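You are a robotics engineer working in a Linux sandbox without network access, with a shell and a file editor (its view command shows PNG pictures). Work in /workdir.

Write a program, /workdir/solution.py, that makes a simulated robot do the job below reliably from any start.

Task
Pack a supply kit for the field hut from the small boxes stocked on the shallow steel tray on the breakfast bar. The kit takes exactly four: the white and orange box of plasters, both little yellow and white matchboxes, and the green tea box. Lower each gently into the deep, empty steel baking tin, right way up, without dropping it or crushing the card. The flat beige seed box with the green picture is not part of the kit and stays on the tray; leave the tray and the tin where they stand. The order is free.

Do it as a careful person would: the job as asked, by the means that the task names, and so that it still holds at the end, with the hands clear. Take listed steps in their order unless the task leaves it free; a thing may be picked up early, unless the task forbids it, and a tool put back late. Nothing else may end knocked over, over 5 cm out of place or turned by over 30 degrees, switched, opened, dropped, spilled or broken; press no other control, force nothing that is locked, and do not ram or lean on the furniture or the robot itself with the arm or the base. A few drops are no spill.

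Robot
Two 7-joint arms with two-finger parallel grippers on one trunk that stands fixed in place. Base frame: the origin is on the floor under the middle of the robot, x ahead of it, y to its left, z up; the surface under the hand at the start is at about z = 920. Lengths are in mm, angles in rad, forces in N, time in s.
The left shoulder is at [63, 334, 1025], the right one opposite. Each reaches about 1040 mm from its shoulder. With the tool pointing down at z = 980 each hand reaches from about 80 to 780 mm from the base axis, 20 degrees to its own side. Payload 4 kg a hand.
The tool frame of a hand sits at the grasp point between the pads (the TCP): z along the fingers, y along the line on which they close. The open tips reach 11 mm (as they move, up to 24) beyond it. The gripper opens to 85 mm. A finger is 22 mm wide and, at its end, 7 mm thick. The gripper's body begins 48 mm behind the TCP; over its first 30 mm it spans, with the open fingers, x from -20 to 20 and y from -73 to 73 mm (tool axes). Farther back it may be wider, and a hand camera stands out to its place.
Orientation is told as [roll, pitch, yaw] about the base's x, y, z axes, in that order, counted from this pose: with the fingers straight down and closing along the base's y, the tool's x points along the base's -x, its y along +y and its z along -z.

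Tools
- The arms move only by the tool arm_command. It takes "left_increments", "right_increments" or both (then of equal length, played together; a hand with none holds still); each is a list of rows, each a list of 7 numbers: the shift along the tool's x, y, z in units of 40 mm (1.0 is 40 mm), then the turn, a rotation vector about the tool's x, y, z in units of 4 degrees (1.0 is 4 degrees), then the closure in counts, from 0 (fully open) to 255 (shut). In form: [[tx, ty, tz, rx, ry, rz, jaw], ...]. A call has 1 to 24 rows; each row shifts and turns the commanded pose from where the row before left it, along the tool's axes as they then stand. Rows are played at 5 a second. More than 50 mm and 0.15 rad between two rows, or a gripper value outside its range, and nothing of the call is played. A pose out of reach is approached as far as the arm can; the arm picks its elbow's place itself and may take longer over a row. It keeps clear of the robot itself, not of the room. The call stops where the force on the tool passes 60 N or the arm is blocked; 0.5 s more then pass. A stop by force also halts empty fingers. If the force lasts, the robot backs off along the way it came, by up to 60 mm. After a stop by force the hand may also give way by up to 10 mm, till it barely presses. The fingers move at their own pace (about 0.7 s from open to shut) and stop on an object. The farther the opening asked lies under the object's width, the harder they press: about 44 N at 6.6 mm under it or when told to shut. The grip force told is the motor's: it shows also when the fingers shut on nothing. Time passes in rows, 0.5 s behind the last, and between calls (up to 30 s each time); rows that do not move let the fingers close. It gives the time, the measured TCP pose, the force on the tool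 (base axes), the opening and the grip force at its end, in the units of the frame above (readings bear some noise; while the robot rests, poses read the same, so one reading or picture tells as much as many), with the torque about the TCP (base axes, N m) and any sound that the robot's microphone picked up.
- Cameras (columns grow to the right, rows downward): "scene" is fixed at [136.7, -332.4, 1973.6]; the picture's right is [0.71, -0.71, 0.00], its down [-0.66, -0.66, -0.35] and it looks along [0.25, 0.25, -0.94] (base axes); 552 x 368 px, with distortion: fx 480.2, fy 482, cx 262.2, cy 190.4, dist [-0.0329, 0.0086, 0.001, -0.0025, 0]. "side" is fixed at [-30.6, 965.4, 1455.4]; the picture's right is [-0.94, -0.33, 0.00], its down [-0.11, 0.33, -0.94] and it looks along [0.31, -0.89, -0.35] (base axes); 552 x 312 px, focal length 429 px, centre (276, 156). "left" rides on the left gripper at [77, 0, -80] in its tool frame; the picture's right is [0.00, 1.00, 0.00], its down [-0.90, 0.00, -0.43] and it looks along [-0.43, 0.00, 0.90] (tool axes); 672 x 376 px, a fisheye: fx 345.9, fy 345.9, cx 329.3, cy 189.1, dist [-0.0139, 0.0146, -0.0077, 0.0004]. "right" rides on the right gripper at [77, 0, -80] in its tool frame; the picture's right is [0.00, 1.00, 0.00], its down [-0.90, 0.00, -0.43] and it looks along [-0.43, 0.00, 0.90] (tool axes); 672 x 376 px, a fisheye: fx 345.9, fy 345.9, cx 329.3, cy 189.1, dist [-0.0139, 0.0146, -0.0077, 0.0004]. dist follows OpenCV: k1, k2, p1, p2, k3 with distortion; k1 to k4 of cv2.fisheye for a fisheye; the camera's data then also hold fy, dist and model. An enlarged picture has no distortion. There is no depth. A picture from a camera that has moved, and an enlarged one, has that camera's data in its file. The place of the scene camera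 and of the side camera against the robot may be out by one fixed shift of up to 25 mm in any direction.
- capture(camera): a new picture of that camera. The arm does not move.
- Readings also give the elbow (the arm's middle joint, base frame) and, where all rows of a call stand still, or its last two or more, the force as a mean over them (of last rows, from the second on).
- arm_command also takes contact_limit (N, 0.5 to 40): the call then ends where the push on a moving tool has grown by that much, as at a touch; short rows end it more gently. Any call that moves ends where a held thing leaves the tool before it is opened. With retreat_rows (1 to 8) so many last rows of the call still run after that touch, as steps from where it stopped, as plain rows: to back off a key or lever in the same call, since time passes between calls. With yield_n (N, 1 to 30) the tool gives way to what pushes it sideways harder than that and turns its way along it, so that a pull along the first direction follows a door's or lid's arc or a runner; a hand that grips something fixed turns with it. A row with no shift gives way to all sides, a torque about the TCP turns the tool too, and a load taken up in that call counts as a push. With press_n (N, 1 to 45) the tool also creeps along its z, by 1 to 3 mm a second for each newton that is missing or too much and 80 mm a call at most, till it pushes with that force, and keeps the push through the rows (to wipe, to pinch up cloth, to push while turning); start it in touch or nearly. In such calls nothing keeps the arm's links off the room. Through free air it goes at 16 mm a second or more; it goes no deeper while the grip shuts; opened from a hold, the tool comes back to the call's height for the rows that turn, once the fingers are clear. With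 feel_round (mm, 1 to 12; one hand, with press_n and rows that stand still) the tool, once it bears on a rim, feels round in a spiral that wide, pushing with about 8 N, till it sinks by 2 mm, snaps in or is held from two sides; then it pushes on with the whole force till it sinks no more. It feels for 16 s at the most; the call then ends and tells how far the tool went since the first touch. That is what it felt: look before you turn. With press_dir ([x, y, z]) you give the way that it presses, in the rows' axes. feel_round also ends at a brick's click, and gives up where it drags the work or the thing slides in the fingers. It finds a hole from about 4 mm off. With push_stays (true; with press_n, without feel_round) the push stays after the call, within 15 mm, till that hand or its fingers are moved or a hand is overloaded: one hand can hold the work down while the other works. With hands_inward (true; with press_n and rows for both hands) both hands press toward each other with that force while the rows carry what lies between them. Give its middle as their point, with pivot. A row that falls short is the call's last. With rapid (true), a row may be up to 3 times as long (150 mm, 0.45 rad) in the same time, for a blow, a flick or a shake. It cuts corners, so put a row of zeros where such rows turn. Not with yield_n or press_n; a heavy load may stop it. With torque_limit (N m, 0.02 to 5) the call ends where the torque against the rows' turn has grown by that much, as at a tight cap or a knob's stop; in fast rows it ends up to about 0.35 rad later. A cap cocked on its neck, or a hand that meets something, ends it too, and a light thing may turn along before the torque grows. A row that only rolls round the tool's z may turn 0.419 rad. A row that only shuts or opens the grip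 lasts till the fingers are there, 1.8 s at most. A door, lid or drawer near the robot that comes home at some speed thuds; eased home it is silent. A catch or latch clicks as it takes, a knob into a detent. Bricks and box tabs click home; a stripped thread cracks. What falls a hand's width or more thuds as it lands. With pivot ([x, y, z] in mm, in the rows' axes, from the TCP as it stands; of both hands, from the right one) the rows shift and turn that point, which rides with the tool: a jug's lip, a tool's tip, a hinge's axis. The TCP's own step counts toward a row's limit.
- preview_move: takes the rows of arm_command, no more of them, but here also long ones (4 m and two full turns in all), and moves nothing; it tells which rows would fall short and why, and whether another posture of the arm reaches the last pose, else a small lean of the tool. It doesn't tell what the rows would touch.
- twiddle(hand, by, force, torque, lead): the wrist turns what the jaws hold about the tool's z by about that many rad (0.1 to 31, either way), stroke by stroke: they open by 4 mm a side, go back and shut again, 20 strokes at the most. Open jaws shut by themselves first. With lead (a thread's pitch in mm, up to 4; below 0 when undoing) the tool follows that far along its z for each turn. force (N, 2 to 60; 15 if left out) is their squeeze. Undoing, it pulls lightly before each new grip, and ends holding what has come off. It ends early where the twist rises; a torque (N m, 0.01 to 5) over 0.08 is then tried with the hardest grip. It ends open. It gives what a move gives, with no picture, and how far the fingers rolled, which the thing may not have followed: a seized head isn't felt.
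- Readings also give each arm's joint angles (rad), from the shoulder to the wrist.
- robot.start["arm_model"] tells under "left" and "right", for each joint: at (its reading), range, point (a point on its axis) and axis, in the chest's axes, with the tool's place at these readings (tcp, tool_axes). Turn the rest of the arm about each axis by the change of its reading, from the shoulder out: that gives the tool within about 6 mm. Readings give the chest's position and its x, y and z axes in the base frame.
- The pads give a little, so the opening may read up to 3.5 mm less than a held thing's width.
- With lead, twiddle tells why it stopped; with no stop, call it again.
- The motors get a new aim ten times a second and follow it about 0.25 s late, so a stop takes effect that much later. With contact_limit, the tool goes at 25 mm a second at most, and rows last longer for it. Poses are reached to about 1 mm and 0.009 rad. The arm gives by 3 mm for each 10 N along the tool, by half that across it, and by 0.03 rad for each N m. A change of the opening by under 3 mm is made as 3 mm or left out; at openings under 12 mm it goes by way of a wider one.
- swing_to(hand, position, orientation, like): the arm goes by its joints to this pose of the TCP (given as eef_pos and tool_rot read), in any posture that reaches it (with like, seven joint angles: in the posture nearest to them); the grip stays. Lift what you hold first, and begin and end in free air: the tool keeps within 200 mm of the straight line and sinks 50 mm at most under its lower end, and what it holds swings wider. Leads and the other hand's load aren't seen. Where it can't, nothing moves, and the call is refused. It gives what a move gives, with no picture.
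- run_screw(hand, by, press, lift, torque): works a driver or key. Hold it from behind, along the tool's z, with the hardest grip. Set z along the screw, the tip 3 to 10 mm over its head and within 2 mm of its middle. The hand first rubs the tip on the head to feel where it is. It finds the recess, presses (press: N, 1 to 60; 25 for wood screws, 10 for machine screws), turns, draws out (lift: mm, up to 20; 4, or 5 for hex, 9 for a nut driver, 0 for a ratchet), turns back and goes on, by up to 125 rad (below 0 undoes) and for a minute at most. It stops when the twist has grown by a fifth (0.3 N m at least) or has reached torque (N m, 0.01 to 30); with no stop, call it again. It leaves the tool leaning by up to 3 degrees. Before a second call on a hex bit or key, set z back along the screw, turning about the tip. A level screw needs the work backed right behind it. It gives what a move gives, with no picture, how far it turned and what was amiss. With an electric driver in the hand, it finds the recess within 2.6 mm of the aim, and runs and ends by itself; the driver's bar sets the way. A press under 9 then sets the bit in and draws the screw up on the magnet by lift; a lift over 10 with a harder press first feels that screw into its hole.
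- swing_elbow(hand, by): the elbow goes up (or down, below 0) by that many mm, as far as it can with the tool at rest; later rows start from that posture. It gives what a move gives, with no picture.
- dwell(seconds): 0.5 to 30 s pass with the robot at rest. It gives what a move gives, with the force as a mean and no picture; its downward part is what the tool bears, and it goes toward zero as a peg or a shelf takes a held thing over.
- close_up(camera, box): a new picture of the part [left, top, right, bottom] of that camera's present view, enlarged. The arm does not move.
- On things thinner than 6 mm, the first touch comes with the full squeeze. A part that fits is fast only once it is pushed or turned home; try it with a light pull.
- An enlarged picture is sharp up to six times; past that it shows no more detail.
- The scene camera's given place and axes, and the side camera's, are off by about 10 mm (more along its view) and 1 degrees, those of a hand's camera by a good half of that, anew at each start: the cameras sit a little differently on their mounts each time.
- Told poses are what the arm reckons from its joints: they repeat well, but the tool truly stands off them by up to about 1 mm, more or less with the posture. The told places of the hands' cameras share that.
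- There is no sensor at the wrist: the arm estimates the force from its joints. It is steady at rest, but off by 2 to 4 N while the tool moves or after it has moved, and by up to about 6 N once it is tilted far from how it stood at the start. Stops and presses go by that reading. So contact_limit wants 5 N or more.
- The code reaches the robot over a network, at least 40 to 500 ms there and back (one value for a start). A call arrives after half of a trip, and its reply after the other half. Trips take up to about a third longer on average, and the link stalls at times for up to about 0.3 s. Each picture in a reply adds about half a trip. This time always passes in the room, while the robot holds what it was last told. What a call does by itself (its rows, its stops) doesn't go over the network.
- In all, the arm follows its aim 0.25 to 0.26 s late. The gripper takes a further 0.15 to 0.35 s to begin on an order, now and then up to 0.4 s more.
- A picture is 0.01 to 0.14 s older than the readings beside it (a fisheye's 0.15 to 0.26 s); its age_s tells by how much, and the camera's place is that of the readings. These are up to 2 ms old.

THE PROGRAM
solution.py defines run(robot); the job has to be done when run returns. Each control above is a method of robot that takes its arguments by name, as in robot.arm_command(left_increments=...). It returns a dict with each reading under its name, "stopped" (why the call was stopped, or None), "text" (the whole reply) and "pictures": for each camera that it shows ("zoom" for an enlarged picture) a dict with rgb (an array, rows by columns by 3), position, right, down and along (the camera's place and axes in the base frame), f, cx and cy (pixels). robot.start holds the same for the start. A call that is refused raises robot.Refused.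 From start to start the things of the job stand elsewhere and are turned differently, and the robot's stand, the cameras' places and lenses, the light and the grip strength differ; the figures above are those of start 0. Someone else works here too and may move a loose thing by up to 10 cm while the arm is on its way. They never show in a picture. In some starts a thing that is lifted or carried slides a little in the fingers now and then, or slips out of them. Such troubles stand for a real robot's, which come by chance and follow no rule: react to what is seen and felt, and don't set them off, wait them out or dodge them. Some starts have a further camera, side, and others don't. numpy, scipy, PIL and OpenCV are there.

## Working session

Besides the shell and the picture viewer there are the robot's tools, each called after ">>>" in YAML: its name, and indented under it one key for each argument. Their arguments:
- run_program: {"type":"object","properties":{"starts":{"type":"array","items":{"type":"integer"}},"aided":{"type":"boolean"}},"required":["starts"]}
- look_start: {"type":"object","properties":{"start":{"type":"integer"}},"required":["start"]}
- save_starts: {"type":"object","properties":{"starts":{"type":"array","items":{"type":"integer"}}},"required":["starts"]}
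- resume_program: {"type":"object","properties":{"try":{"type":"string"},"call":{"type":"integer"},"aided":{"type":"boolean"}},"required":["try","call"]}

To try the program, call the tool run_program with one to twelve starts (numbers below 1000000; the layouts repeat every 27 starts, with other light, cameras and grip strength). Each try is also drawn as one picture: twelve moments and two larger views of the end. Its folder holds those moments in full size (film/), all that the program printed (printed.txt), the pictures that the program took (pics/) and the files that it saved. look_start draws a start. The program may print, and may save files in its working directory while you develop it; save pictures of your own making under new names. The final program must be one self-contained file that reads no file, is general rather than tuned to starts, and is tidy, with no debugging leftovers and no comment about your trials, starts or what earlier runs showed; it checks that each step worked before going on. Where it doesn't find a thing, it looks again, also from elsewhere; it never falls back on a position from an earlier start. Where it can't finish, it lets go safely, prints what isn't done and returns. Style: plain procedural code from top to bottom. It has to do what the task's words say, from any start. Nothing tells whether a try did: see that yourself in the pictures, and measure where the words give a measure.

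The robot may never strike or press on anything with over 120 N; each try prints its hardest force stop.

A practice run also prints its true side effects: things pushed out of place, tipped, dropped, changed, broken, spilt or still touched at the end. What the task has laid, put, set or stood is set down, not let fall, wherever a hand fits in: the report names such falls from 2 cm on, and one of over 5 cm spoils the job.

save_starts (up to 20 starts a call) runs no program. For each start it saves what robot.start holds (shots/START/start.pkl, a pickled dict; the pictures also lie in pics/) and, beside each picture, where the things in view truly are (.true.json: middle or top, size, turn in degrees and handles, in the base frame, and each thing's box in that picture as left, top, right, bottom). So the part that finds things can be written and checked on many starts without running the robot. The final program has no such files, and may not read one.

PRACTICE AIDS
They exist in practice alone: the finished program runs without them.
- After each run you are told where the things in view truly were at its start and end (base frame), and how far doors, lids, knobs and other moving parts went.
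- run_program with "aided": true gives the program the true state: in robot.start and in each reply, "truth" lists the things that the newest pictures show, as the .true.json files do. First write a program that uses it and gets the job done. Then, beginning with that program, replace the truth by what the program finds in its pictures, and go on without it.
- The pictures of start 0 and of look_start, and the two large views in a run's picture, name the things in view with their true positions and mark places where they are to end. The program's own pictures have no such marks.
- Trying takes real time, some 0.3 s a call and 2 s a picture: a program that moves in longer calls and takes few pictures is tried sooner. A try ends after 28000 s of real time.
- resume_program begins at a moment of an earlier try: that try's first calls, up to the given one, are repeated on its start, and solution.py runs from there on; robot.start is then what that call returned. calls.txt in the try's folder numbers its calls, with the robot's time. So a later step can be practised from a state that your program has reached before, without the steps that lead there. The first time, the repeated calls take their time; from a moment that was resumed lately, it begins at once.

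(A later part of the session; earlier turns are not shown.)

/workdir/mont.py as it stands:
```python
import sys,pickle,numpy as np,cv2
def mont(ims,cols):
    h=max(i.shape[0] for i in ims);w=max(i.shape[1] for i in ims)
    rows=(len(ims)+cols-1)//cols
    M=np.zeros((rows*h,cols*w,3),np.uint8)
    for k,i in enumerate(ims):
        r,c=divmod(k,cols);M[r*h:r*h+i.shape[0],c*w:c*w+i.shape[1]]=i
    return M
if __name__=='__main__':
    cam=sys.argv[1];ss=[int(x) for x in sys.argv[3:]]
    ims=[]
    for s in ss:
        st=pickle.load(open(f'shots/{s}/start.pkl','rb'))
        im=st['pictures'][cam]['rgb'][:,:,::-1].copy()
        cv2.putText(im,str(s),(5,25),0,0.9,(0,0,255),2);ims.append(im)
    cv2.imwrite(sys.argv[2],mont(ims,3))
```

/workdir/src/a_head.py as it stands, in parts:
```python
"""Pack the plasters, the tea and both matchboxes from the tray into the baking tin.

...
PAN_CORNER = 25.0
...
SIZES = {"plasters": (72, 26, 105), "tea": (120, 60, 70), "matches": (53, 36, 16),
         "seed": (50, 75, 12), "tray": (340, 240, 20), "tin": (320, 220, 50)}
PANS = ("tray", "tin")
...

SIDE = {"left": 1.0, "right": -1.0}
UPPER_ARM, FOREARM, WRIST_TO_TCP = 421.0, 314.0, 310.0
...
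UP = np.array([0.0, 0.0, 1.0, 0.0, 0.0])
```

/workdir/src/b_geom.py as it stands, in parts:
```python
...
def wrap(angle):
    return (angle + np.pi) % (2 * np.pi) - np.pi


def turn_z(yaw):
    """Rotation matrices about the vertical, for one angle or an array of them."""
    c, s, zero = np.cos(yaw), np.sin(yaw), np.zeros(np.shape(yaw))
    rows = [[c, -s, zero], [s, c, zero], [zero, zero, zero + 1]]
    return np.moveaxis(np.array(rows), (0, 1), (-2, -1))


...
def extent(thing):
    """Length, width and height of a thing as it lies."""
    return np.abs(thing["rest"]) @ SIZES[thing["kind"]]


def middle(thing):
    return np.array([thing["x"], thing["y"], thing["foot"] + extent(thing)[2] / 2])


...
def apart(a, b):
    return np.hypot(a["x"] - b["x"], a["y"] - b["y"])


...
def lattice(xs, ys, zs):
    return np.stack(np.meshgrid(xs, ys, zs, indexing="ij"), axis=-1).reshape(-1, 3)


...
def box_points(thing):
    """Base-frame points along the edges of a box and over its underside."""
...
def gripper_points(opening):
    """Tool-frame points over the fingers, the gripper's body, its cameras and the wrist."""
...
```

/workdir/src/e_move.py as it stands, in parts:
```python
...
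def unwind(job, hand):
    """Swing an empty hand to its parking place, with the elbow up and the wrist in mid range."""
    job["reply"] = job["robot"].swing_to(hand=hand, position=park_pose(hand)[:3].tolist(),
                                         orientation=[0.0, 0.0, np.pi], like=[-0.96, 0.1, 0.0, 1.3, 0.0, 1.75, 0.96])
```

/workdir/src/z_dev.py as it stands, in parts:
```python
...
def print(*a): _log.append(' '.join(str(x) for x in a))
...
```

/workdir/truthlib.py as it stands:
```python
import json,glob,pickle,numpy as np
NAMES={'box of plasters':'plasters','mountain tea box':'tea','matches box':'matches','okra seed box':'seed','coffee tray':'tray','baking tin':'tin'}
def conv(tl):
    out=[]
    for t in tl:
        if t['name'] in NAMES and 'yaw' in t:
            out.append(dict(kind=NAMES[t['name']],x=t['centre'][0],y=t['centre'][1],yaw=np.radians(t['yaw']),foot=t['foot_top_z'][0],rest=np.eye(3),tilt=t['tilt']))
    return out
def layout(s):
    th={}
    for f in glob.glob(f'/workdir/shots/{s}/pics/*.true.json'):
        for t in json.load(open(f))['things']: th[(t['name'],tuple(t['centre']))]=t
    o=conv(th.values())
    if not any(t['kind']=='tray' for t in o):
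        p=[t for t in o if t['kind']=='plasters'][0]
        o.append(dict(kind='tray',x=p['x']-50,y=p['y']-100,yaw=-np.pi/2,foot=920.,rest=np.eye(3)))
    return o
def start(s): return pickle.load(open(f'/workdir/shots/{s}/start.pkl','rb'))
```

View /workdir/v/a.png

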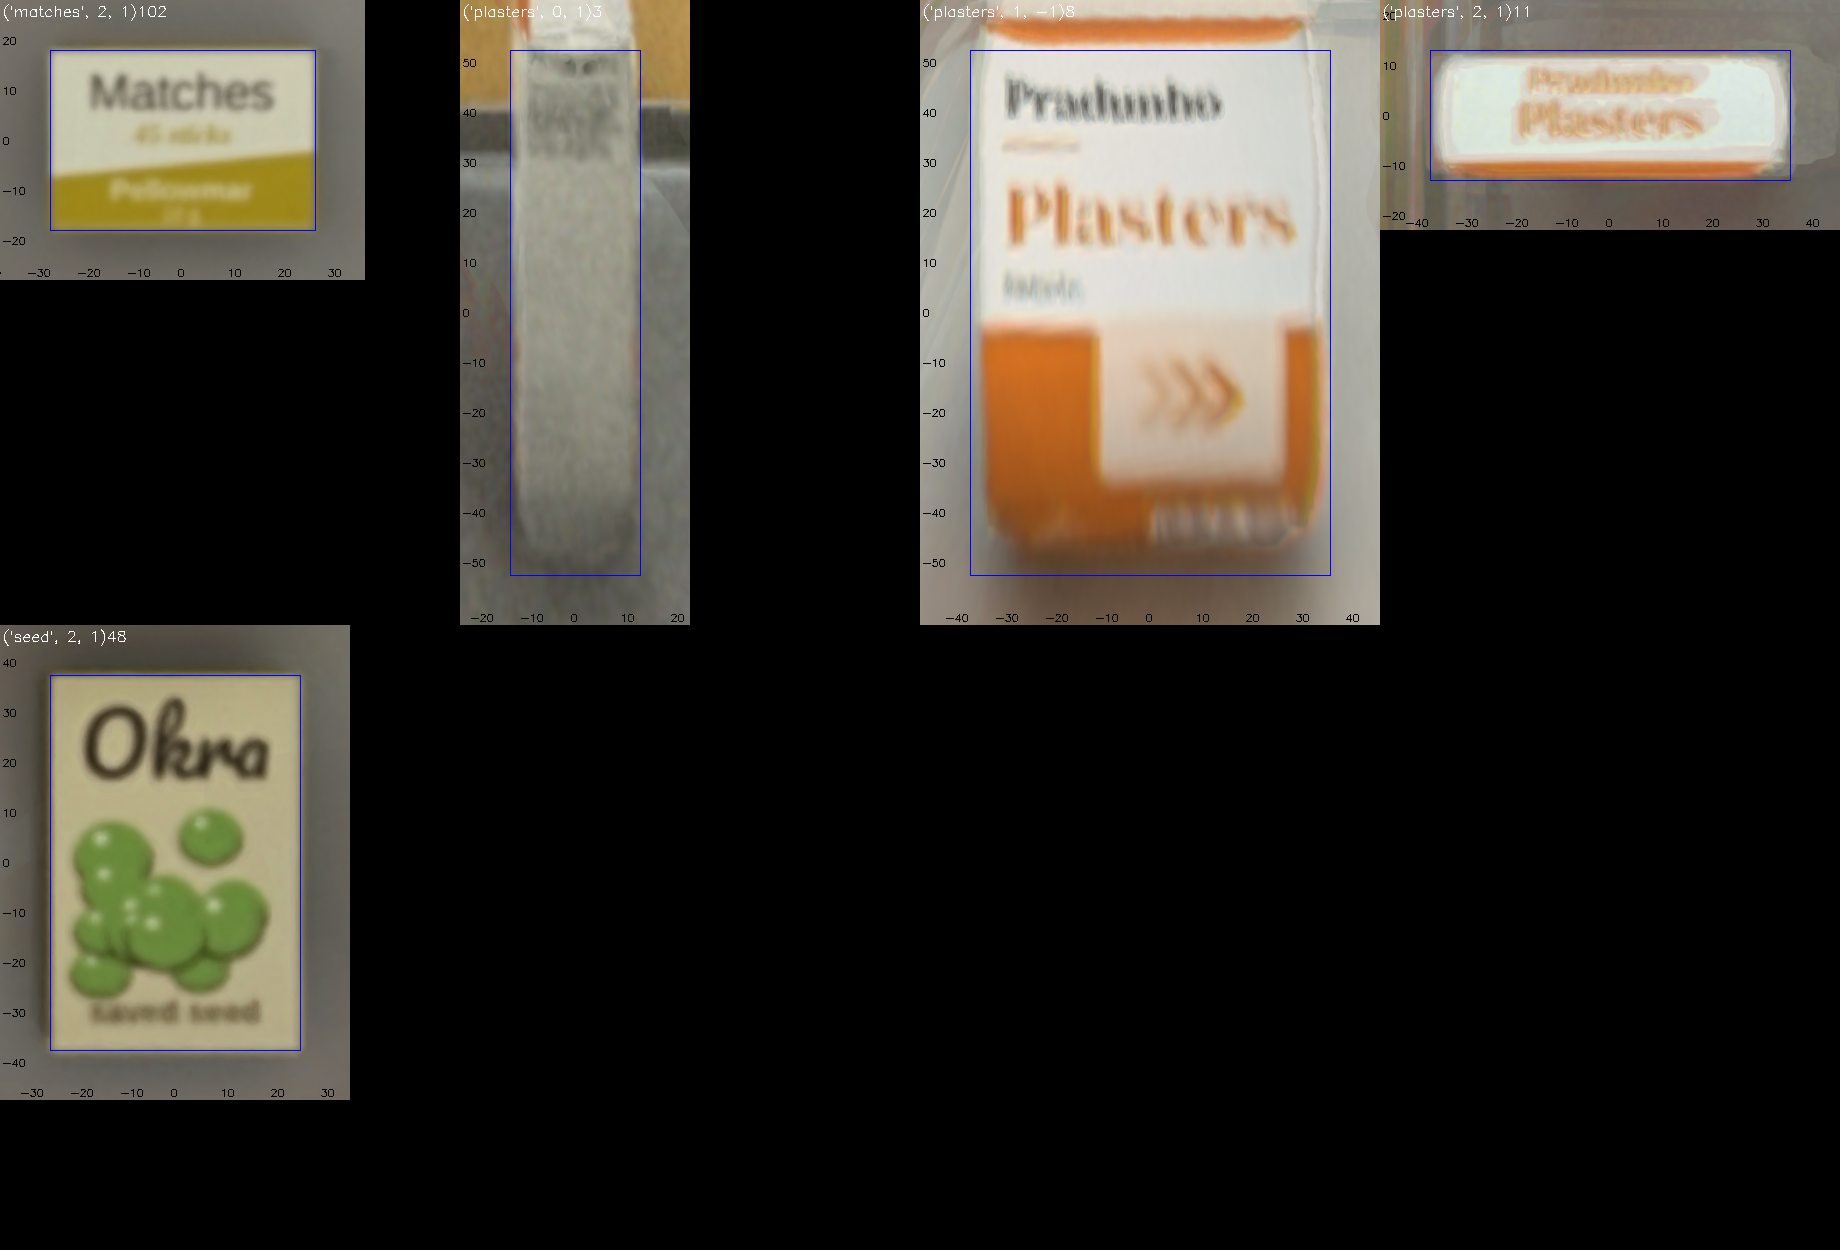

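```bash
cd /workdir && cat > src/c_see.py <<'E'
# ---------------------------------------------------------------- seeing

def white_balanced(rgb):
    """A picture scaled so that its nearly grey parts, mostly steel, are grey."""
    pixels = rgb[::6, ::6].reshape(-1, 3)
    pixels = pixels[(pixels.max(axis=1) > 0.2) & (pixels.max(axis=1) < 0.96)]
    gains = np.ones(3, np.float32)
    for limit in (0.25, 0.12):
        grey = (pixels * gains)[np.ptp(pixels * gains, axis=1) < limit * pixels.max(axis=1)]
        if len(grey) > 100:
            gains = gains / np.median(grey / grey.mean(axis=1, keepdims=True), axis=0)
    return rgb * gains


def colour_layers(rgb):
    """How orange, wood-coloured, yellow and green each pixel is, from 0 to 1."""
    hue, saturation, _ = cv2.split(cv2.cvtColor(rgb, cv2.COLOR_RGB2HSV))
    shares = np.dstack([np.interp(hue, window, [0, 1, 1, 0]) for window in HUE_WINDOWS])
    return (shares * np.interp(saturation, [0.06, 0.42], [0, 1])[..., None]).astype(np.float32)


def edge_layers(rgb):
    """The cosine and sine of twice each edge's direction, weighed by how it stands out nearby."""
    across, down = (cv2.Sobel(np.sqrt(rgb), -1, dx, 1 - dx) / 8 for dx in (1, 0))
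    strength = cv2.dilate(np.sqrt((across ** 2 + down ** 2).sum(axis=-1)), np.ones((5, 5)))
    layers = np.dstack([(down ** 2 - across ** 2).sum(axis=-1), -2 * (across * down).sum(axis=-1)])
    return layers / (strength[..., None] + 0.008) ** 2


def make_view(picture, tool):
    """A picture made ready for fitting; tool is the axes of the hand that bears the camera."""
    rgb = white_balanced(cv2.GaussianBlur(picture["rgb"].astype(np.float32) / 255, (0, 0), 1.0))
    return dict(picture, tool=tool, colours=colour_layers(rgb), edges=edge_layers(rgb),
                clear=np.pad(np.ones(np.subtract(rgb.shape[:2], 6), np.float32), 3))


def mounted(view, mount):
    """A view with its camera's told place and axes put right by mount, a shift and a turn in the tool frame."""
    turn = Rotation.from_rotvec(view["tool"] @ mount[3:]).as_matrix()
    return dict(view, at=view["position"] + view["tool"] @ mount[:3],
                axes=turn @ np.transpose([view["right"], view["down"], view["along"]]))


def project(view, points):
    """Pixel places of base-frame points."""
    x, y, z = np.moveaxis(((points - view["at"]) @ view["axes"]).astype(np.float32), -1, 0)
    k = np.r_[view.get("dist", []), np.zeros(5)].tolist()
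    if view.get("model") == "fisheye":
        radius = np.hypot(x, y) + 1e-6
        angle = np.minimum(np.arctan2(radius, z), 1.4)
        scale = angle * np.polyval([k[3], k[2], k[1], k[0], 1], angle ** 2) / radius
        x, y = x * scale, y * scale
    else:
        x, y = np.clip([x, y] / np.maximum(z, 1), -1.3, 1.3)
        square = x * x + y * y
        scale = np.polyval([k[4], k[1], k[0], 1], square) + 2 * k[2] * y + 2 * k[3] * x
        x, y = x * scale + k[3] * square, y * scale + k[2] * square
    return np.stack([x * view["f"] + view["cx"], y * view.get("fy", view["f"]) + view["cy"]], -1).astype(np.float32)


def sample(layers, pixels):
    return cv2.remap(layers, pixels, None, cv2.INTER_LINEAR)


def covered(view, bodies):
    """A view with the outlines of these sets of points marked as hidden."""
    clear = view["clear"].copy()
    for points in bodies:
        outline = cv2.convexHull(project(view, points).round().astype(np.int32))
        cv2.fillConvexPoly(clear, outline, 0)
        cv2.polylines(clear, [outline], True, 0, 5)
    return dict(view, clear=clear)


def box_print(kind, points, normals):
    """The colour layers that a box's faces show at these points of its own frame."""
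    x, y, z = points.T
    top = normals[:, 2] > 0
    if kind == "tea":
        label = (normals[:, 1] < 0) & (np.hypot(x / 53, z / 22) < 1)
        return np.outer(~label, GREEN)
    if kind == "matches":
        return np.outer(~top | (y < 0.1 * x - 4.5), YELLOW)
    if kind == "seed":
        picture = top & (np.hypot((x + 4) / 19, (y + 9) / 17) < 1)
        return np.where(picture[:, None], 0.85 * GREEN, 0.3 * YELLOW + 0.15 * WOOD)
    across = -x * normals[:, 1]
    band = (z < -3) & ~((np.abs(across - 8) < 18) & (z > -34))
    face = (normals[:, 1] != 0) * (band + 0.4 * (np.abs(z - 19) < 6) * (np.abs(x) < 29))
    return np.outer(face + 0.45 * top * (np.abs(x) < 19) * (np.abs(y - 2.5) < 7), ORANGE)


def box_pattern(kind, rest, count):
    """About count patches of a box's faces and its edges, as seen from its middle when it lies as rest says."""
    half = np.array(SIZES[kind]) / 2 - (kind == "plasters")
    step = np.sqrt(8 * (half @ np.roll(half, 1)) / count)
    cells = [np.linspace(-h, h, 2 * max(2, round(2 * h / step)) + 1)[1::2] for h in half]
    patches, normals, areas, marks, runs, flanks = [], [], [], [], [], []
    for axis in range(3):
        face = lattice(*[[-half[k], half[k]] if k == axis else cells[k] for k in range(3)])
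        patches.append(face)
        normals.append(np.sign(face) * np.eye(3)[axis])
        areas.append(np.full(len(face), 8 * half.prod() / half[axis] / len(face)))
        edge = lattice(*[cells[k] if k == axis else [-half[k], half[k]] for k in range(3)])
        marks.append(edge)
        runs.append(np.tile(np.eye(3)[axis] * 8 * half[axis] / len(edge), (len(edge), 1)))
        flanks.append(np.sign(edge)[:, None] * np.delete(np.eye(3), axis, axis=0))
    patches, normals, areas, marks, runs, flanks = map(np.concatenate, (patches, normals, areas, marks, runs, flanks))
    colours = box_print(kind, patches, normals)
    return {"patches": patches @ rest.T, "normals": normals @ rest.T, "areas": areas, "colours": colours,
            "weights": 2 * colours - 0.5 * (kind != "seed"), "bias": -(colours ** 2).sum(axis=1),
            "marks": marks @ rest.T, "runs": runs @ rest.T, "flanks": flanks @ rest.T}


def pan_pattern(kind, count):
    """The rim of a pan, with bare steel just inside it and the wooden bar just outside."""
    half = np.array(SIZES[kind]) / 2
    turns = np.radians(np.add.outer(np.arange(0, 360, 90), np.arange(0, 91, 15)).ravel())
    corners = np.repeat([[1, 1], [-1, 1], [-1, -1], [1, -1]], 7, axis=0) * (half[:2] - PAN_CORNER)
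    outline = corners + PAN_CORNER * np.c_[np.cos(turns), np.sin(turns)]
    outline = np.r_[outline, outline[:1]]
    lengths = np.r_[0, np.cumsum(np.linalg.norm(np.diff(outline, axis=0), axis=1))]
    stops = np.linspace(0, lengths[-1], count // 4 + 1)
    rim = np.transpose([np.interp(stops, lengths, values) for values in (*outline.T, 0 * lengths + half[2])])
    marks, runs = (rim[1:] + rim[:-1]) / 2, np.diff(rim, axis=0)
    outward = np.cross(runs, [0, 0, 1]) / np.linalg.norm(runs, axis=1, keepdims=True)
    offsets = np.array([-30, -6, 6, 18])
    patches = (marks + offsets[:, None, None] * outward).reshape(-1, 3)
    wood = np.outer(np.repeat(offsets > 0, len(marks)), WOOD)
    return {"patches": patches, "normals": np.tile(UP[:3], (len(patches), 1)), "areas": np.full(len(patches), 5 * stops[1]),
            "colours": wood, "weights": (2 * wood[:, 1:2] - 1) * (WOOD + ORANGE), "bias": np.zeros(len(patches)),
            "marks": marks, "runs": runs, "flanks": np.tile(UP[:3], (len(marks), 1, 1))}


def pattern(thing, count):
    return pan_pattern(thing["kind"], count) if thing["kind"] in PANS else box_pattern(thing["kind"], thing["rest"], count)


def compare(view, model, height, spots):
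    """How a pattern with its middle at that height agrees with a view at each of spots, rows of x, y and yaw.

    Gives a score, the share of the pattern in sight, the share of its colours that
    is found and the share of its edges that is found.
    """
    turns = np.swapaxes(turn_z(spots[:, 2]), 1, 2)
    places = np.c_[spots[:, :2], np.full(len(spots), height)][:, None]
    eyes = (view["at"] - places) @ np.swapaxes(turns, 1, 2)
    sights = eyes - model["patches"]
    areas = model["areas"] * np.clip((sights * model["normals"]).sum(-1) / np.linalg.norm(sights, axis=-1), 0, None)
    pixels = project(view, model["patches"] @ turns + places)
    seen, colours = areas * sample(view["clear"], pixels), sample(view["colours"], pixels)
    score = (seen * ((colours * model["weights"]).sum(-1) + model["bias"])).sum(-1)
    found = (seen * np.minimum(colours, model["colours"]).sum(-1)).sum(-1) / (seen @ model["colours"].sum(-1) + 1)

    facing = (((eyes - model["marks"])[:, :, None] * model["flanks"]).sum(-1) > 0).any(-1)
    pixels = project(view, model["marks"] @ turns + places)
    run = project(view, (model["marks"] + model["runs"] / 4) @ turns + places) - pixels
    angle, edges = 2 * np.arctan2(run[..., 1], run[..., 0]), sample(view["edges"], pixels)
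    support = np.sqrt(np.clip(edges[..., 0] * np.cos(angle) + edges[..., 1] * np.sin(angle), 0, None))
    lengths = facing * np.linalg.norm(model["runs"], axis=1) * sample(view["clear"], pixels)
    score += EDGE_WIDTH * (lengths * (support - 0.2)).sum(-1)
    return score, seen.sum(-1) / areas.sum(-1), found, (lengths * support).sum(-1) / (lengths.sum(-1) + 1)


def refined(view, thing, reach):
    """A thing shifted and turned, in steps from reach downward, to where it agrees best with a view."""
    model, spot = pattern(thing, 500), np.array([thing["x"], thing["y"], thing["yaw"]])
    moves = lattice([0, -1, 1], [0, -1, 1], np.array([0, -1, 1]) * 2 / extent(thing)[:2].max())
    step = reach
    while step > 0.15:
        results = np.array(compare(view, model, middle(thing)[2], spot + step * moves))
        best = results[0].argmax()
        spot, step = spot + step * moves[best], step * (0.9 if best else 0.55)
    return dict(thing, **dict(zip(("x", "y", "yaw", "score", "in_sight", "colour", "outline"), (*spot, *results[:, best]))))


def best_fit(view, thing, spots, reach):
    """The best fit of a thing that starts from one of spots."""
    model = pattern(thing, 120)
    scores = np.concatenate([compare(view, model, middle(thing)[2], part)[0]
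                             for part in np.array_split(spots, len(spots) // 2000 + 1)])
    fits = []
    for _ in range(3):
        x, y, yaw = best = spots[scores.argmax()]
        fits.append(refined(view, dict(thing, x=x, y=y, yaw=yaw), reach))
        scores[(np.hypot(*(spots - best)[:, :2].T) < 4 * reach) & (np.abs(wrap(spots[:, 2] - yaw)) < 0.5)] = -np.inf
    return max(fits, key=lambda fit: fit["score"])


E
python3 - <<'E'
s=open('/workdir/src/a_head.py').read()
s=s.replace("SIDE = {", """HUE_WINDOWS = ((0, 12, 29, 33), (29, 33, 40, 44), (40, 44, 60, 72), (60, 72, 110, 130))
ORANGE, WOOD, YELLOW, GREEN = np.eye(4)
EDGE_WIDTH = 4.0

SIDE = {""")
open('/workdir/src/a_head.py','w').write(s)
E
cat > plib.py <<'E'
exec(''.join(open('/workdir/src/'+f).read() for f in ['a_head.py','b_geom.py','c_see.py']))
from truthlib import *
from mont import mont
import time,sys
np.set_printoptions(suppress=True,precision=2,linewidth=170)
M=pickle.load(open('/workdir/mounts.pkl','rb'))
def load_view(x,mount=np.zeros(6)):
    h=x['cam']
    if h not in SIDE: return mounted(make_view(x['pic'],np.eye(3)),mount)
    job={'reply':x['reply']};T=Rotation.from_euler('xyz',x['reply'][h+'_tool_rot']).as_matrix()@np.diag([-1.,1,-1])
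    v=mounted(make_view(x['pic'],T),mount);op=x['reply'][h+'_gripper_width'];g=gripper_points(op);g=g[g[:,2]>-50]
    return covered(v,[g[s*g[:,1]>op/2-1]@T.T+x['reply'][h+'_eef_pos'] for s in(-1,1)])
def draw(v,things,im=None,col=(0,0,255)):
    if im is None: im=(v['rgb'][:,:,::-1]*(.6+.4*v['clear'][...,None])).astype(np.uint8).copy()
    for t in things:
        m=pattern(t,500);P=m['marks']@turn_z(t['yaw']).T+middle(t);f=((((v['at']-P)@turn_z(t['yaw']))[:,None]*m['flanks']).sum(-1)>0).any(-1)
        for p in project(v,P[f]): cv2.circle(im,tuple((p*16).round().astype(int).tolist()),14,col,-1,cv2.LINE_AA,4)
    return im
def short(t): return f"{t['kind'][:4]} {t['x']:.1f},{t['y']:.1f},{np.degrees(wrap(t['yaw'])):.1f} s{t.get('score',0):.0f} v{t.get('in_sight',0):.2f} c{t.get('colour',0):.2f} o{t.get('outline',0):.2f}"
E
cat > t1.py <<'E'
from plib import *
rng=np.random.default_rng(0);R={};T=0;n=0
for d in sorted(glob.glob('runs/00[567]_*'))[int(sys.argv[1])::2]:
    for x in pickle.load(open(d+'/views.pkl','rb')):
        h=x['cam']
        if (d,h) not in M or x['reply'][h+'_grasp_force']>2: continue
        v=load_view(x,M[d,h]);th=conv(x['truth'])
        for t in th:
            if t['tilt']>2: continue
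            vv=covered(v,[box_points(o) for o in th if o is not t and o['kind'] not in PANS and (t['kind'] in PANS or np.linalg.norm(middle(o)+[0,0,extent(o)[2]/2]-v['at'])<np.linalg.norm(middle(t)+[0,0,extent(t)[2]/2]-v['at']))])
            e=rng.normal(size=3)*[3,3,.05];t0=time.time()
            f=refined(vv,dict(t,x=t['x']+e[0],y=t['y']+e[1],yaw=t['yaw']+e[2]),5);T+=time.time()-t0;n+=1
            R.setdefault(t['kind'],[]).append((apart(f,t),np.degrees(abs(wrap(f['yaw']-t['yaw']))),f['in_sight'],f['colour'],f['outline'],f['score'],np.linalg.norm(middle(t)-v['at']),int(d[5:8]),int(d.split('start')[1]),x['n']))
pickle.dump(R,open(f'R{sys.argv[1]}.pkl','wb'));print(T/n)
E
cat > t1s.py <<'E'
from plib import *
R=[pickle.load(open(f'R{i}.pkl','rb')) for i in(0,1)]
for k in R[0]:
    a=np.array(R[0][k]+R[1][k]);a=a[a[:,2]>.6];print(k,len(a))
    for j,n in enumerate(['pos','yaw','sight','colour','outline','score']): print('   ',n,np.percentile(a[:,j],[0,2,10,50,90,98,100]))
    print(a[np.argsort(-a[:,0])[:4]])
E
export OMP_NUM_THREADS=1; (python3 t1.py 0 & python3 t1.py 1; wait); python3 t1s.py
```

```text
0.026404722695498123
0.02621569557541674
plasters 124
    pos [ 0.21  0.25  0.41  1.21  6.65 11.44 19.44]
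    yaw [ 0.    0.01  0.04  0.43  3.75 11.98 22.94]
    sight [0.61 0.61 0.71 1.   1.   1.   1.  ]
    colour [0.   0.11 0.26 0.55 0.77 0.88 0.93]
    outline [0.2  0.29 0.41 0.58 0.67 0.69 0.73]
    score [ -88.21   16.56  203.32  550.24  790.31  935.62 1077.96]
[[ 19.44   3.88   0.94   0.12   0.47 462.55 277.79   7.    38.    48.  ]
 [ 13.39  22.94   1.     0.1    0.41 192.55 279.98   5.     1.    22.  ]
 [ 12.04   0.14   1.     0.57   0.39 197.95 280.96   7.    49.    81.  ]
 [ 10.72   0.23   0.88   0.29   0.62 738.52 366.92   7.    38.    46.  ]]
tin 66
    pos [0.15 0.16 0.25 0.75 2.89 4.43 6.33]
    yaw [0.01 0.02 0.05 0.22 0.51 0.73 1.03]
    sight [0.6  0.6  0.62 0.78 0.91 0.94 0.99]
    colour [0.53 0.6  0.71 0.95 1.   1.   1.  ]
    outline [0.51 0.62 0.7  0.78 0.82 0.83 0.85]
    score [ 3403.47  3654.81  5225.29  8409.99  9729.71 10918.64 11356.07]
[[   6.33    0.01    0.62    0.89    0.63 3618.17  252.54    7.     44.     24.  ]
 [   4.66    0.18    0.63    1.      0.78 7643.51  313.12    7.     40.     80.  ]
 [   3.88    0.04    0.75    0.94    0.63 8142.73  277.66    6.      6.     45.  ]
 [   3.42    0.59    0.66    0.95    0.61 5915.28  282.22    7.     52.     73.  ]]
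matches 346
    pos [0.02 0.07 0.14 0.52 1.38 6.46 8.69]
    yaw [0.   0.01 0.05 0.29 0.86 1.89 2.89]
    sight [0.6  0.71 0.89 1.   1.   1.   1.  ]
    colour [0.73 0.8  0.88 0.96 0.99 1.   1.  ]
    outline [0.38 0.55 0.62 0.71 0.77 0.82 0.84]
    score [ 277.13  476.71  628.93  808.04  983.56 1095.51 1149.28]
[[  8.69   0.5    0.67   0.96   0.59 364.04 315.2    7.    52.    73.  ]
 [  8.5    0.25   1.     0.99   0.74 777.57 122.13   6.     2.    53.  ]
 [  8.29   0.4    1.     0.99   0.72 764.22 121.74   6.     2.    71.  ]
 [  8.21   0.41   1.     0.84   0.38 299.87 232.22   7.    27.    43.  ]]
tea 148
    pos [ 0.05  0.1   0.19  0.67  2.39  5.25 12.44]
    yaw [0.   0.01 0.05 0.21 0.72 1.27 3.14]
    sight [0.62 0.63 0.71 1.   1.   1.   1.  ]
    colour [0.8  0.82 0.85 0.94 0.99 1.   1.  ]
    outline [0.47 0.55 0.61 0.71 0.8  0.83 0.86]
    score [1733.65 2018.75 2338.54 3719.57 4580.42 5216.91 5831.35]
[[  12.44    0.14    0.7     0.9     0.59 2044.59  191.08    6.     12.     32.  ]
 [   9.1     1.27    0.69    0.97    0.55 2145.32  120.96    6.      2.     35.  ]
 [   7.17    0.26    1.      0.93    0.47 3356.43  263.96    6.     20.     44.  ]
 [   5.12    1.35    1.      0.98    0.63 4007.67  171.42    6.      2.     33.  ]]
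tray 30
    pos [0.27 0.32 0.71 1.98 3.29 3.73 3.93]
    yaw [0.02 0.03 0.09 0.29 0.66 1.38 1.39]
    sight [0.6  0.61 0.62 0.76 0.78 0.83 0.85]
    colour [0.52 0.53 0.57 0.93 0.99 0.99 1.  ]
    outline [0.56 0.57 0.58 0.64 0.78 0.82 0.83]
    score [4075.59 4351.21 5431.82 8349.97 9478.72 9579.05 9599.47]
[[   3.93    0.37    0.62    0.52    0.69 4075.59  252.21    5.      0.     63.  ]
 [   3.59    0.43    0.85    0.97    0.63 9564.26  321.9     6.     12.     30.  ]
 [   3.39    0.1     0.62    0.99    0.81 6648.32  277.51    6.      9.     64.  ]
 [   3.28    0.17    0.76    0.93    0.59 9000.15  341.28    6.      6.      7.  ]]
seed 162
    pos [0.03 0.08 0.17 0.51 1.42 4.65 5.85]
    yaw [0.   0.01 0.04 0.21 0.6  1.18 1.98]
    sight [0.61 0.66 0.73 1.   1.   1.   1.  ]
    colour [0.16 0.32 0.52 0.69 0.74 0.77 0.78]
    outline [0.51 0.59 0.64 0.72 0.78 0.81 0.84]
    score [  39.13  360.29  836.91 1465.09 1722.94 1793.34 1861.75]
[[  5.85   0.96   0.61   0.53   0.77 890.64 152.14   6.     2.    51.  ]
 [  5.83   0.12   1.     0.56   0.55 991.61 156.86   6.     2.    35.  ]
 [  5.08   0.1    0.69   0.33   0.64 321.33 195.62   5.     0.    29.  ]
 [  4.75   0.78   0.61   0.16   0.64  39.13 183.6    7.    27.    49.  ]]
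```

```bash
cd /workdir && cat > t1v.py <<'E'
from plib import *
R=[pickle.load(open(f'R{i}.pkl','rb')) for i in(0,1)];ims=[]
for k in sys.argv[1].split(','):
    a=np.array(R[0][k]+R[1][k]);a=a[a[:,2]>.6]
    for r in a[np.argsort(-a[:,0])[:int(sys.argv[2])]]:
        d=f'runs/{int(r[-3]):03d}_start{int(r[-2])}';x=[x for x in pickle.load(open(d+'/views.pkl','rb')) if x['n']==r[-1]][0]
        v=load_view(x,M[d,x['cam']]);T=[t for t in conv(x['truth']) if t['kind']==k];F=[refined(v,t,5) for t in T]
        im=draw(v,F,draw(v,T,col=(255,0,0)));cv2.putText(im,d[5:]+' '+short(F[0]),(3,370),0,.5,(0,255,255));ims.append(im)
cv2.imwrite('v/a.png',mont(ims,3))
E
python3 t1v.py plasters 9
```

```text
(no output)
```

View /workdir/v/a.png

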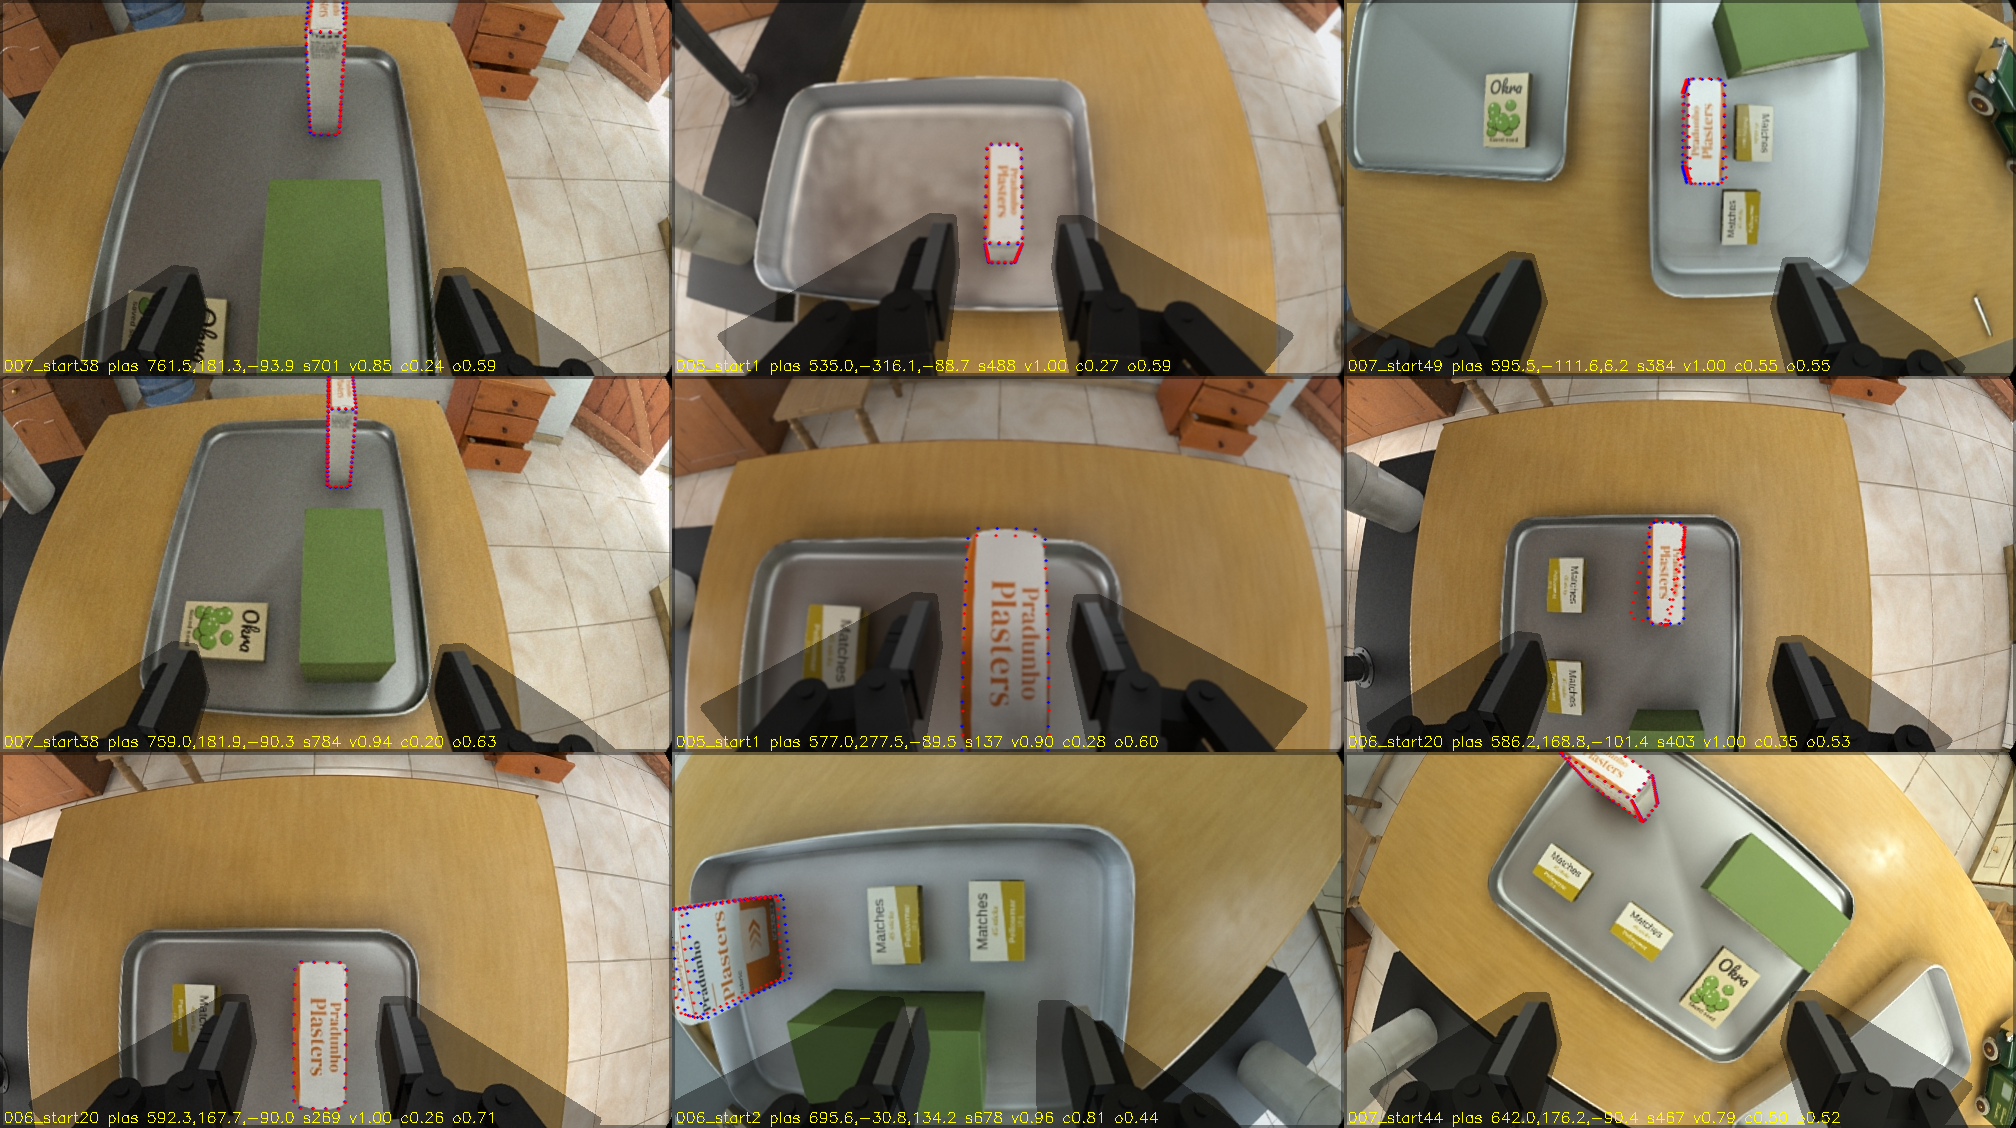

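```bash
cd /workdir && python3 - <<'E'
s=open('src/c_see.py').read()
s=s.replace("""    facing = (((eyes - model["marks"])[:, :, None] * model["flanks"]).sum(-1) > 0).any(-1)
""","""    sights = eyes - model["marks"]
    sights /= np.linalg.norm(sights, axis=-1, keepdims=True)
    facing = np.clip((sights[:, :, None] * model["flanks"]).sum(-1).max(-1) / 0.35, 0, 1)
""")
s=s.replace("""lengths = facing * np.linalg.norm(model["runs"], axis=1) * sample""","""lengths = facing * np.linalg.norm(np.cross(sights, model["runs"]), axis=-1) * sample""")
s=s.replace("""found = (seen * np.minimum(colours, model["colours"]).sum(-1)).sum(-1) / (seen @ model["colours"].sum(-1) + 1)""",
"""found = (seen * (colours * model["colours"]).sum(-1)).sum(-1) / (seen @ (model["colours"] ** 2).sum(-1) + 1)""")
s=s.replace("band + 0.4 *","band + 0.3 *").replace("face + 0.45 * top","face + 0.3 * top")
open('src/c_see.py','w').write(s)
s=open('t1.py').read()
s=s.replace("f=refined(vv,dict(t,x=t['x']+e[0],y=t['y']+e[1],yaw=t['yaw']+e[2]),5)","f=best_fit(vv,t,lattice([-8,-4,0,4,8],[-8,-4,0,4,8],[-.1,0,.1])+e+[t['x'],t['y'],t['yaw']],2)")
s=s.replace("if (d,h) not in M or","if (d,h) not in M or d=='runs/006_start2' or")
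open('t1.py','w').write(s)
E
export OMP_NUM_THREADS=1; (python3 t1.py 0 & python3 t1.py 1; wait); python3 t1s.py
```

```text
0.07759545193505041
0.07767981621642664
plasters 116
    pos [0.06 0.14 0.33 0.99 2.53 4.35 7.08]
    yaw [0.01 0.02 0.05 0.29 1.64 3.49 6.39]
    sight [0.61 0.61 0.72 1.   1.   1.   1.  ]
    colour [0.01 0.21 0.42 0.73 0.96 1.19 1.43]
    outline [0.42 0.45 0.5  0.62 0.71 0.74 0.75]
    score [ 56.24  81.87 146.21 273.36 572.17 649.96 705.  ]
[[  7.08   0.49   1.     0.8    0.59 156.55 283.68   7.    52.    91.  ]
 [  4.77   0.37   0.74   1.02   0.63 146.02 146.02   6.     6.    15.  ]
 [  4.46   0.01   0.97   0.79   0.61 212.12 155.04   6.     9.    13.  ]
 [  4.08   6.39   0.61   0.82   0.52 327.74 110.74   7.    52.    21.  ]]
tin 63
    pos [0.11 0.14 0.22 0.73 2.53 3.4  4.05]
    yaw [0.01 0.02 0.05 0.2  0.45 0.61 1.1 ]
    sight [0.6  0.6  0.62 0.78 0.92 0.94 0.99]
    colour [0.53 0.6  0.7  0.96 1.   1.   1.  ]
    outline [0.61 0.64 0.71 0.78 0.82 0.83 0.85]
    score [ 3344.41  3561.43  5254.4   8356.61  9738.72 10888.87 11306.86]
[[   4.05    0.11    0.75    0.94    0.63 8108.14  277.66    6.      6.     45.  ]
 [   3.44    0.61    0.66    0.95    0.61 5888.99  282.22    7.     52.     73.  ]
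 [   3.28    0.15    0.61    0.53    0.73 3344.41  245.48    5.      1.     85.  ]
 [   2.92    0.19    0.79    0.7     0.71 5129.51  245.05    7.     30.     25.  ]]
matches 327
    pos [0.05 0.08 0.15 0.47 1.24 1.72 3.08]
    yaw [0.   0.01 0.03 0.22 0.62 0.96 1.36]
    sight [0.6  0.72 0.89 1.   1.   1.   1.  ]
    colour [0.74 0.8  0.88 0.96 0.99 1.   1.  ]
    outline [0.55 0.6  0.66 0.74 0.81 0.83 0.85]
    score [ 348.53  448.42  553.78  717.99  901.45  982.83 1049.05]
[[  3.08   0.16   0.95   0.95   0.6  544.91 287.1    7.    40.    62.  ]
 [  2.64   0.21   0.78   0.94   0.76 473.71 315.2    7.    52.    73.  ]
 [  2.49   1.02   0.84   0.85   0.79 525.43 188.13   7.    52.    15.  ]
 [  2.45   0.67   1.     0.95   0.8  837.92 260.1    7.    52.    13.  ]]
tea 142
    pos [ 0.01  0.07  0.21  0.72  2.09  4.81 19.2 ]
    yaw [0.   0.01 0.04 0.19 0.56 0.85 1.73]
    sight [0.61 0.62 0.72 1.   1.   1.   1.  ]
    colour [0.76 0.82 0.85 0.94 0.99 1.   1.  ]
    outline [0.3  0.39 0.59 0.73 0.81 0.83 0.87]
    score [ 521.66 1647.95 2139.34 3365.67 4307.59 4760.62 5605.3 ]
[[  19.2     0.68    0.61    0.76    0.3   521.66  140.16    7.     41.     13.  ]
 [  17.34    1.58    0.73    0.93    0.35 1658.3   118.32    7.     40.     51.  ]
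 [   5.95    0.17    0.76    0.92    0.39 1671.91  120.62    7.     27.     49.  ]
 [   4.57    0.51    0.74    0.95    0.61 2306.45  129.59    7.     52.     62.  ]]
tray 28
    pos [0.13 0.18 0.63 1.92 3.29 3.97 4.25]
    yaw [0.01 0.02 0.05 0.29 0.64 1.01 1.43]
    sight [0.61 0.61 0.63 0.76 0.78 0.82 0.85]
    colour [0.53 0.54 0.62 0.93 0.99 0.99 1.  ]
    outline [0.56 0.57 0.58 0.64 0.79 0.82 0.83]
    score [4410.33 4823.2  5589.07 8429.76 9435.78 9506.98 9564.03]
[[   4.25    0.2     0.61    0.97    0.69 5649.76  427.14    7.     49.     81.  ]
 [   3.74    0.42    0.85    0.97    0.64 9430.6   321.9     6.     12.     30.  ]
 [   3.4     0.1     0.62    0.99    0.81 6563.83  277.51    6.      9.     64.  ]
 [   3.25    0.12    0.66    1.      0.75 7224.11  307.65    7.     38.     63.  ]]
seed 154
    pos [0.05 0.13 0.2  0.45 1.14 2.16 2.65]
    yaw [0.   0.01 0.05 0.2  0.45 0.86 1.28]
    sight [0.65 0.68 0.73 1.   1.   1.   1.  ]
    colour [0.2  0.36 0.64 0.91 1.04 1.08 1.1 ]
    outline [0.6  0.61 0.67 0.75 0.81 0.83 0.86]
    score [ -20.46  347.3   702.73 1383.32 1617.93 1691.93 1726.94]
[[   2.65    0.92    0.92    0.52    0.64  495.24  176.9     7.     40.     12.  ]
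 [   2.53    0.72    0.93    0.88    0.73 1130.16  182.96    7.     52.     62.  ]
 [   2.32    0.38    0.97    0.9     0.82 1386.67  236.33    7.     52.     60.  ]
 [   2.18    0.26    1.      0.49    0.74  723.43  229.27    7.     40.     49.  ]]
```

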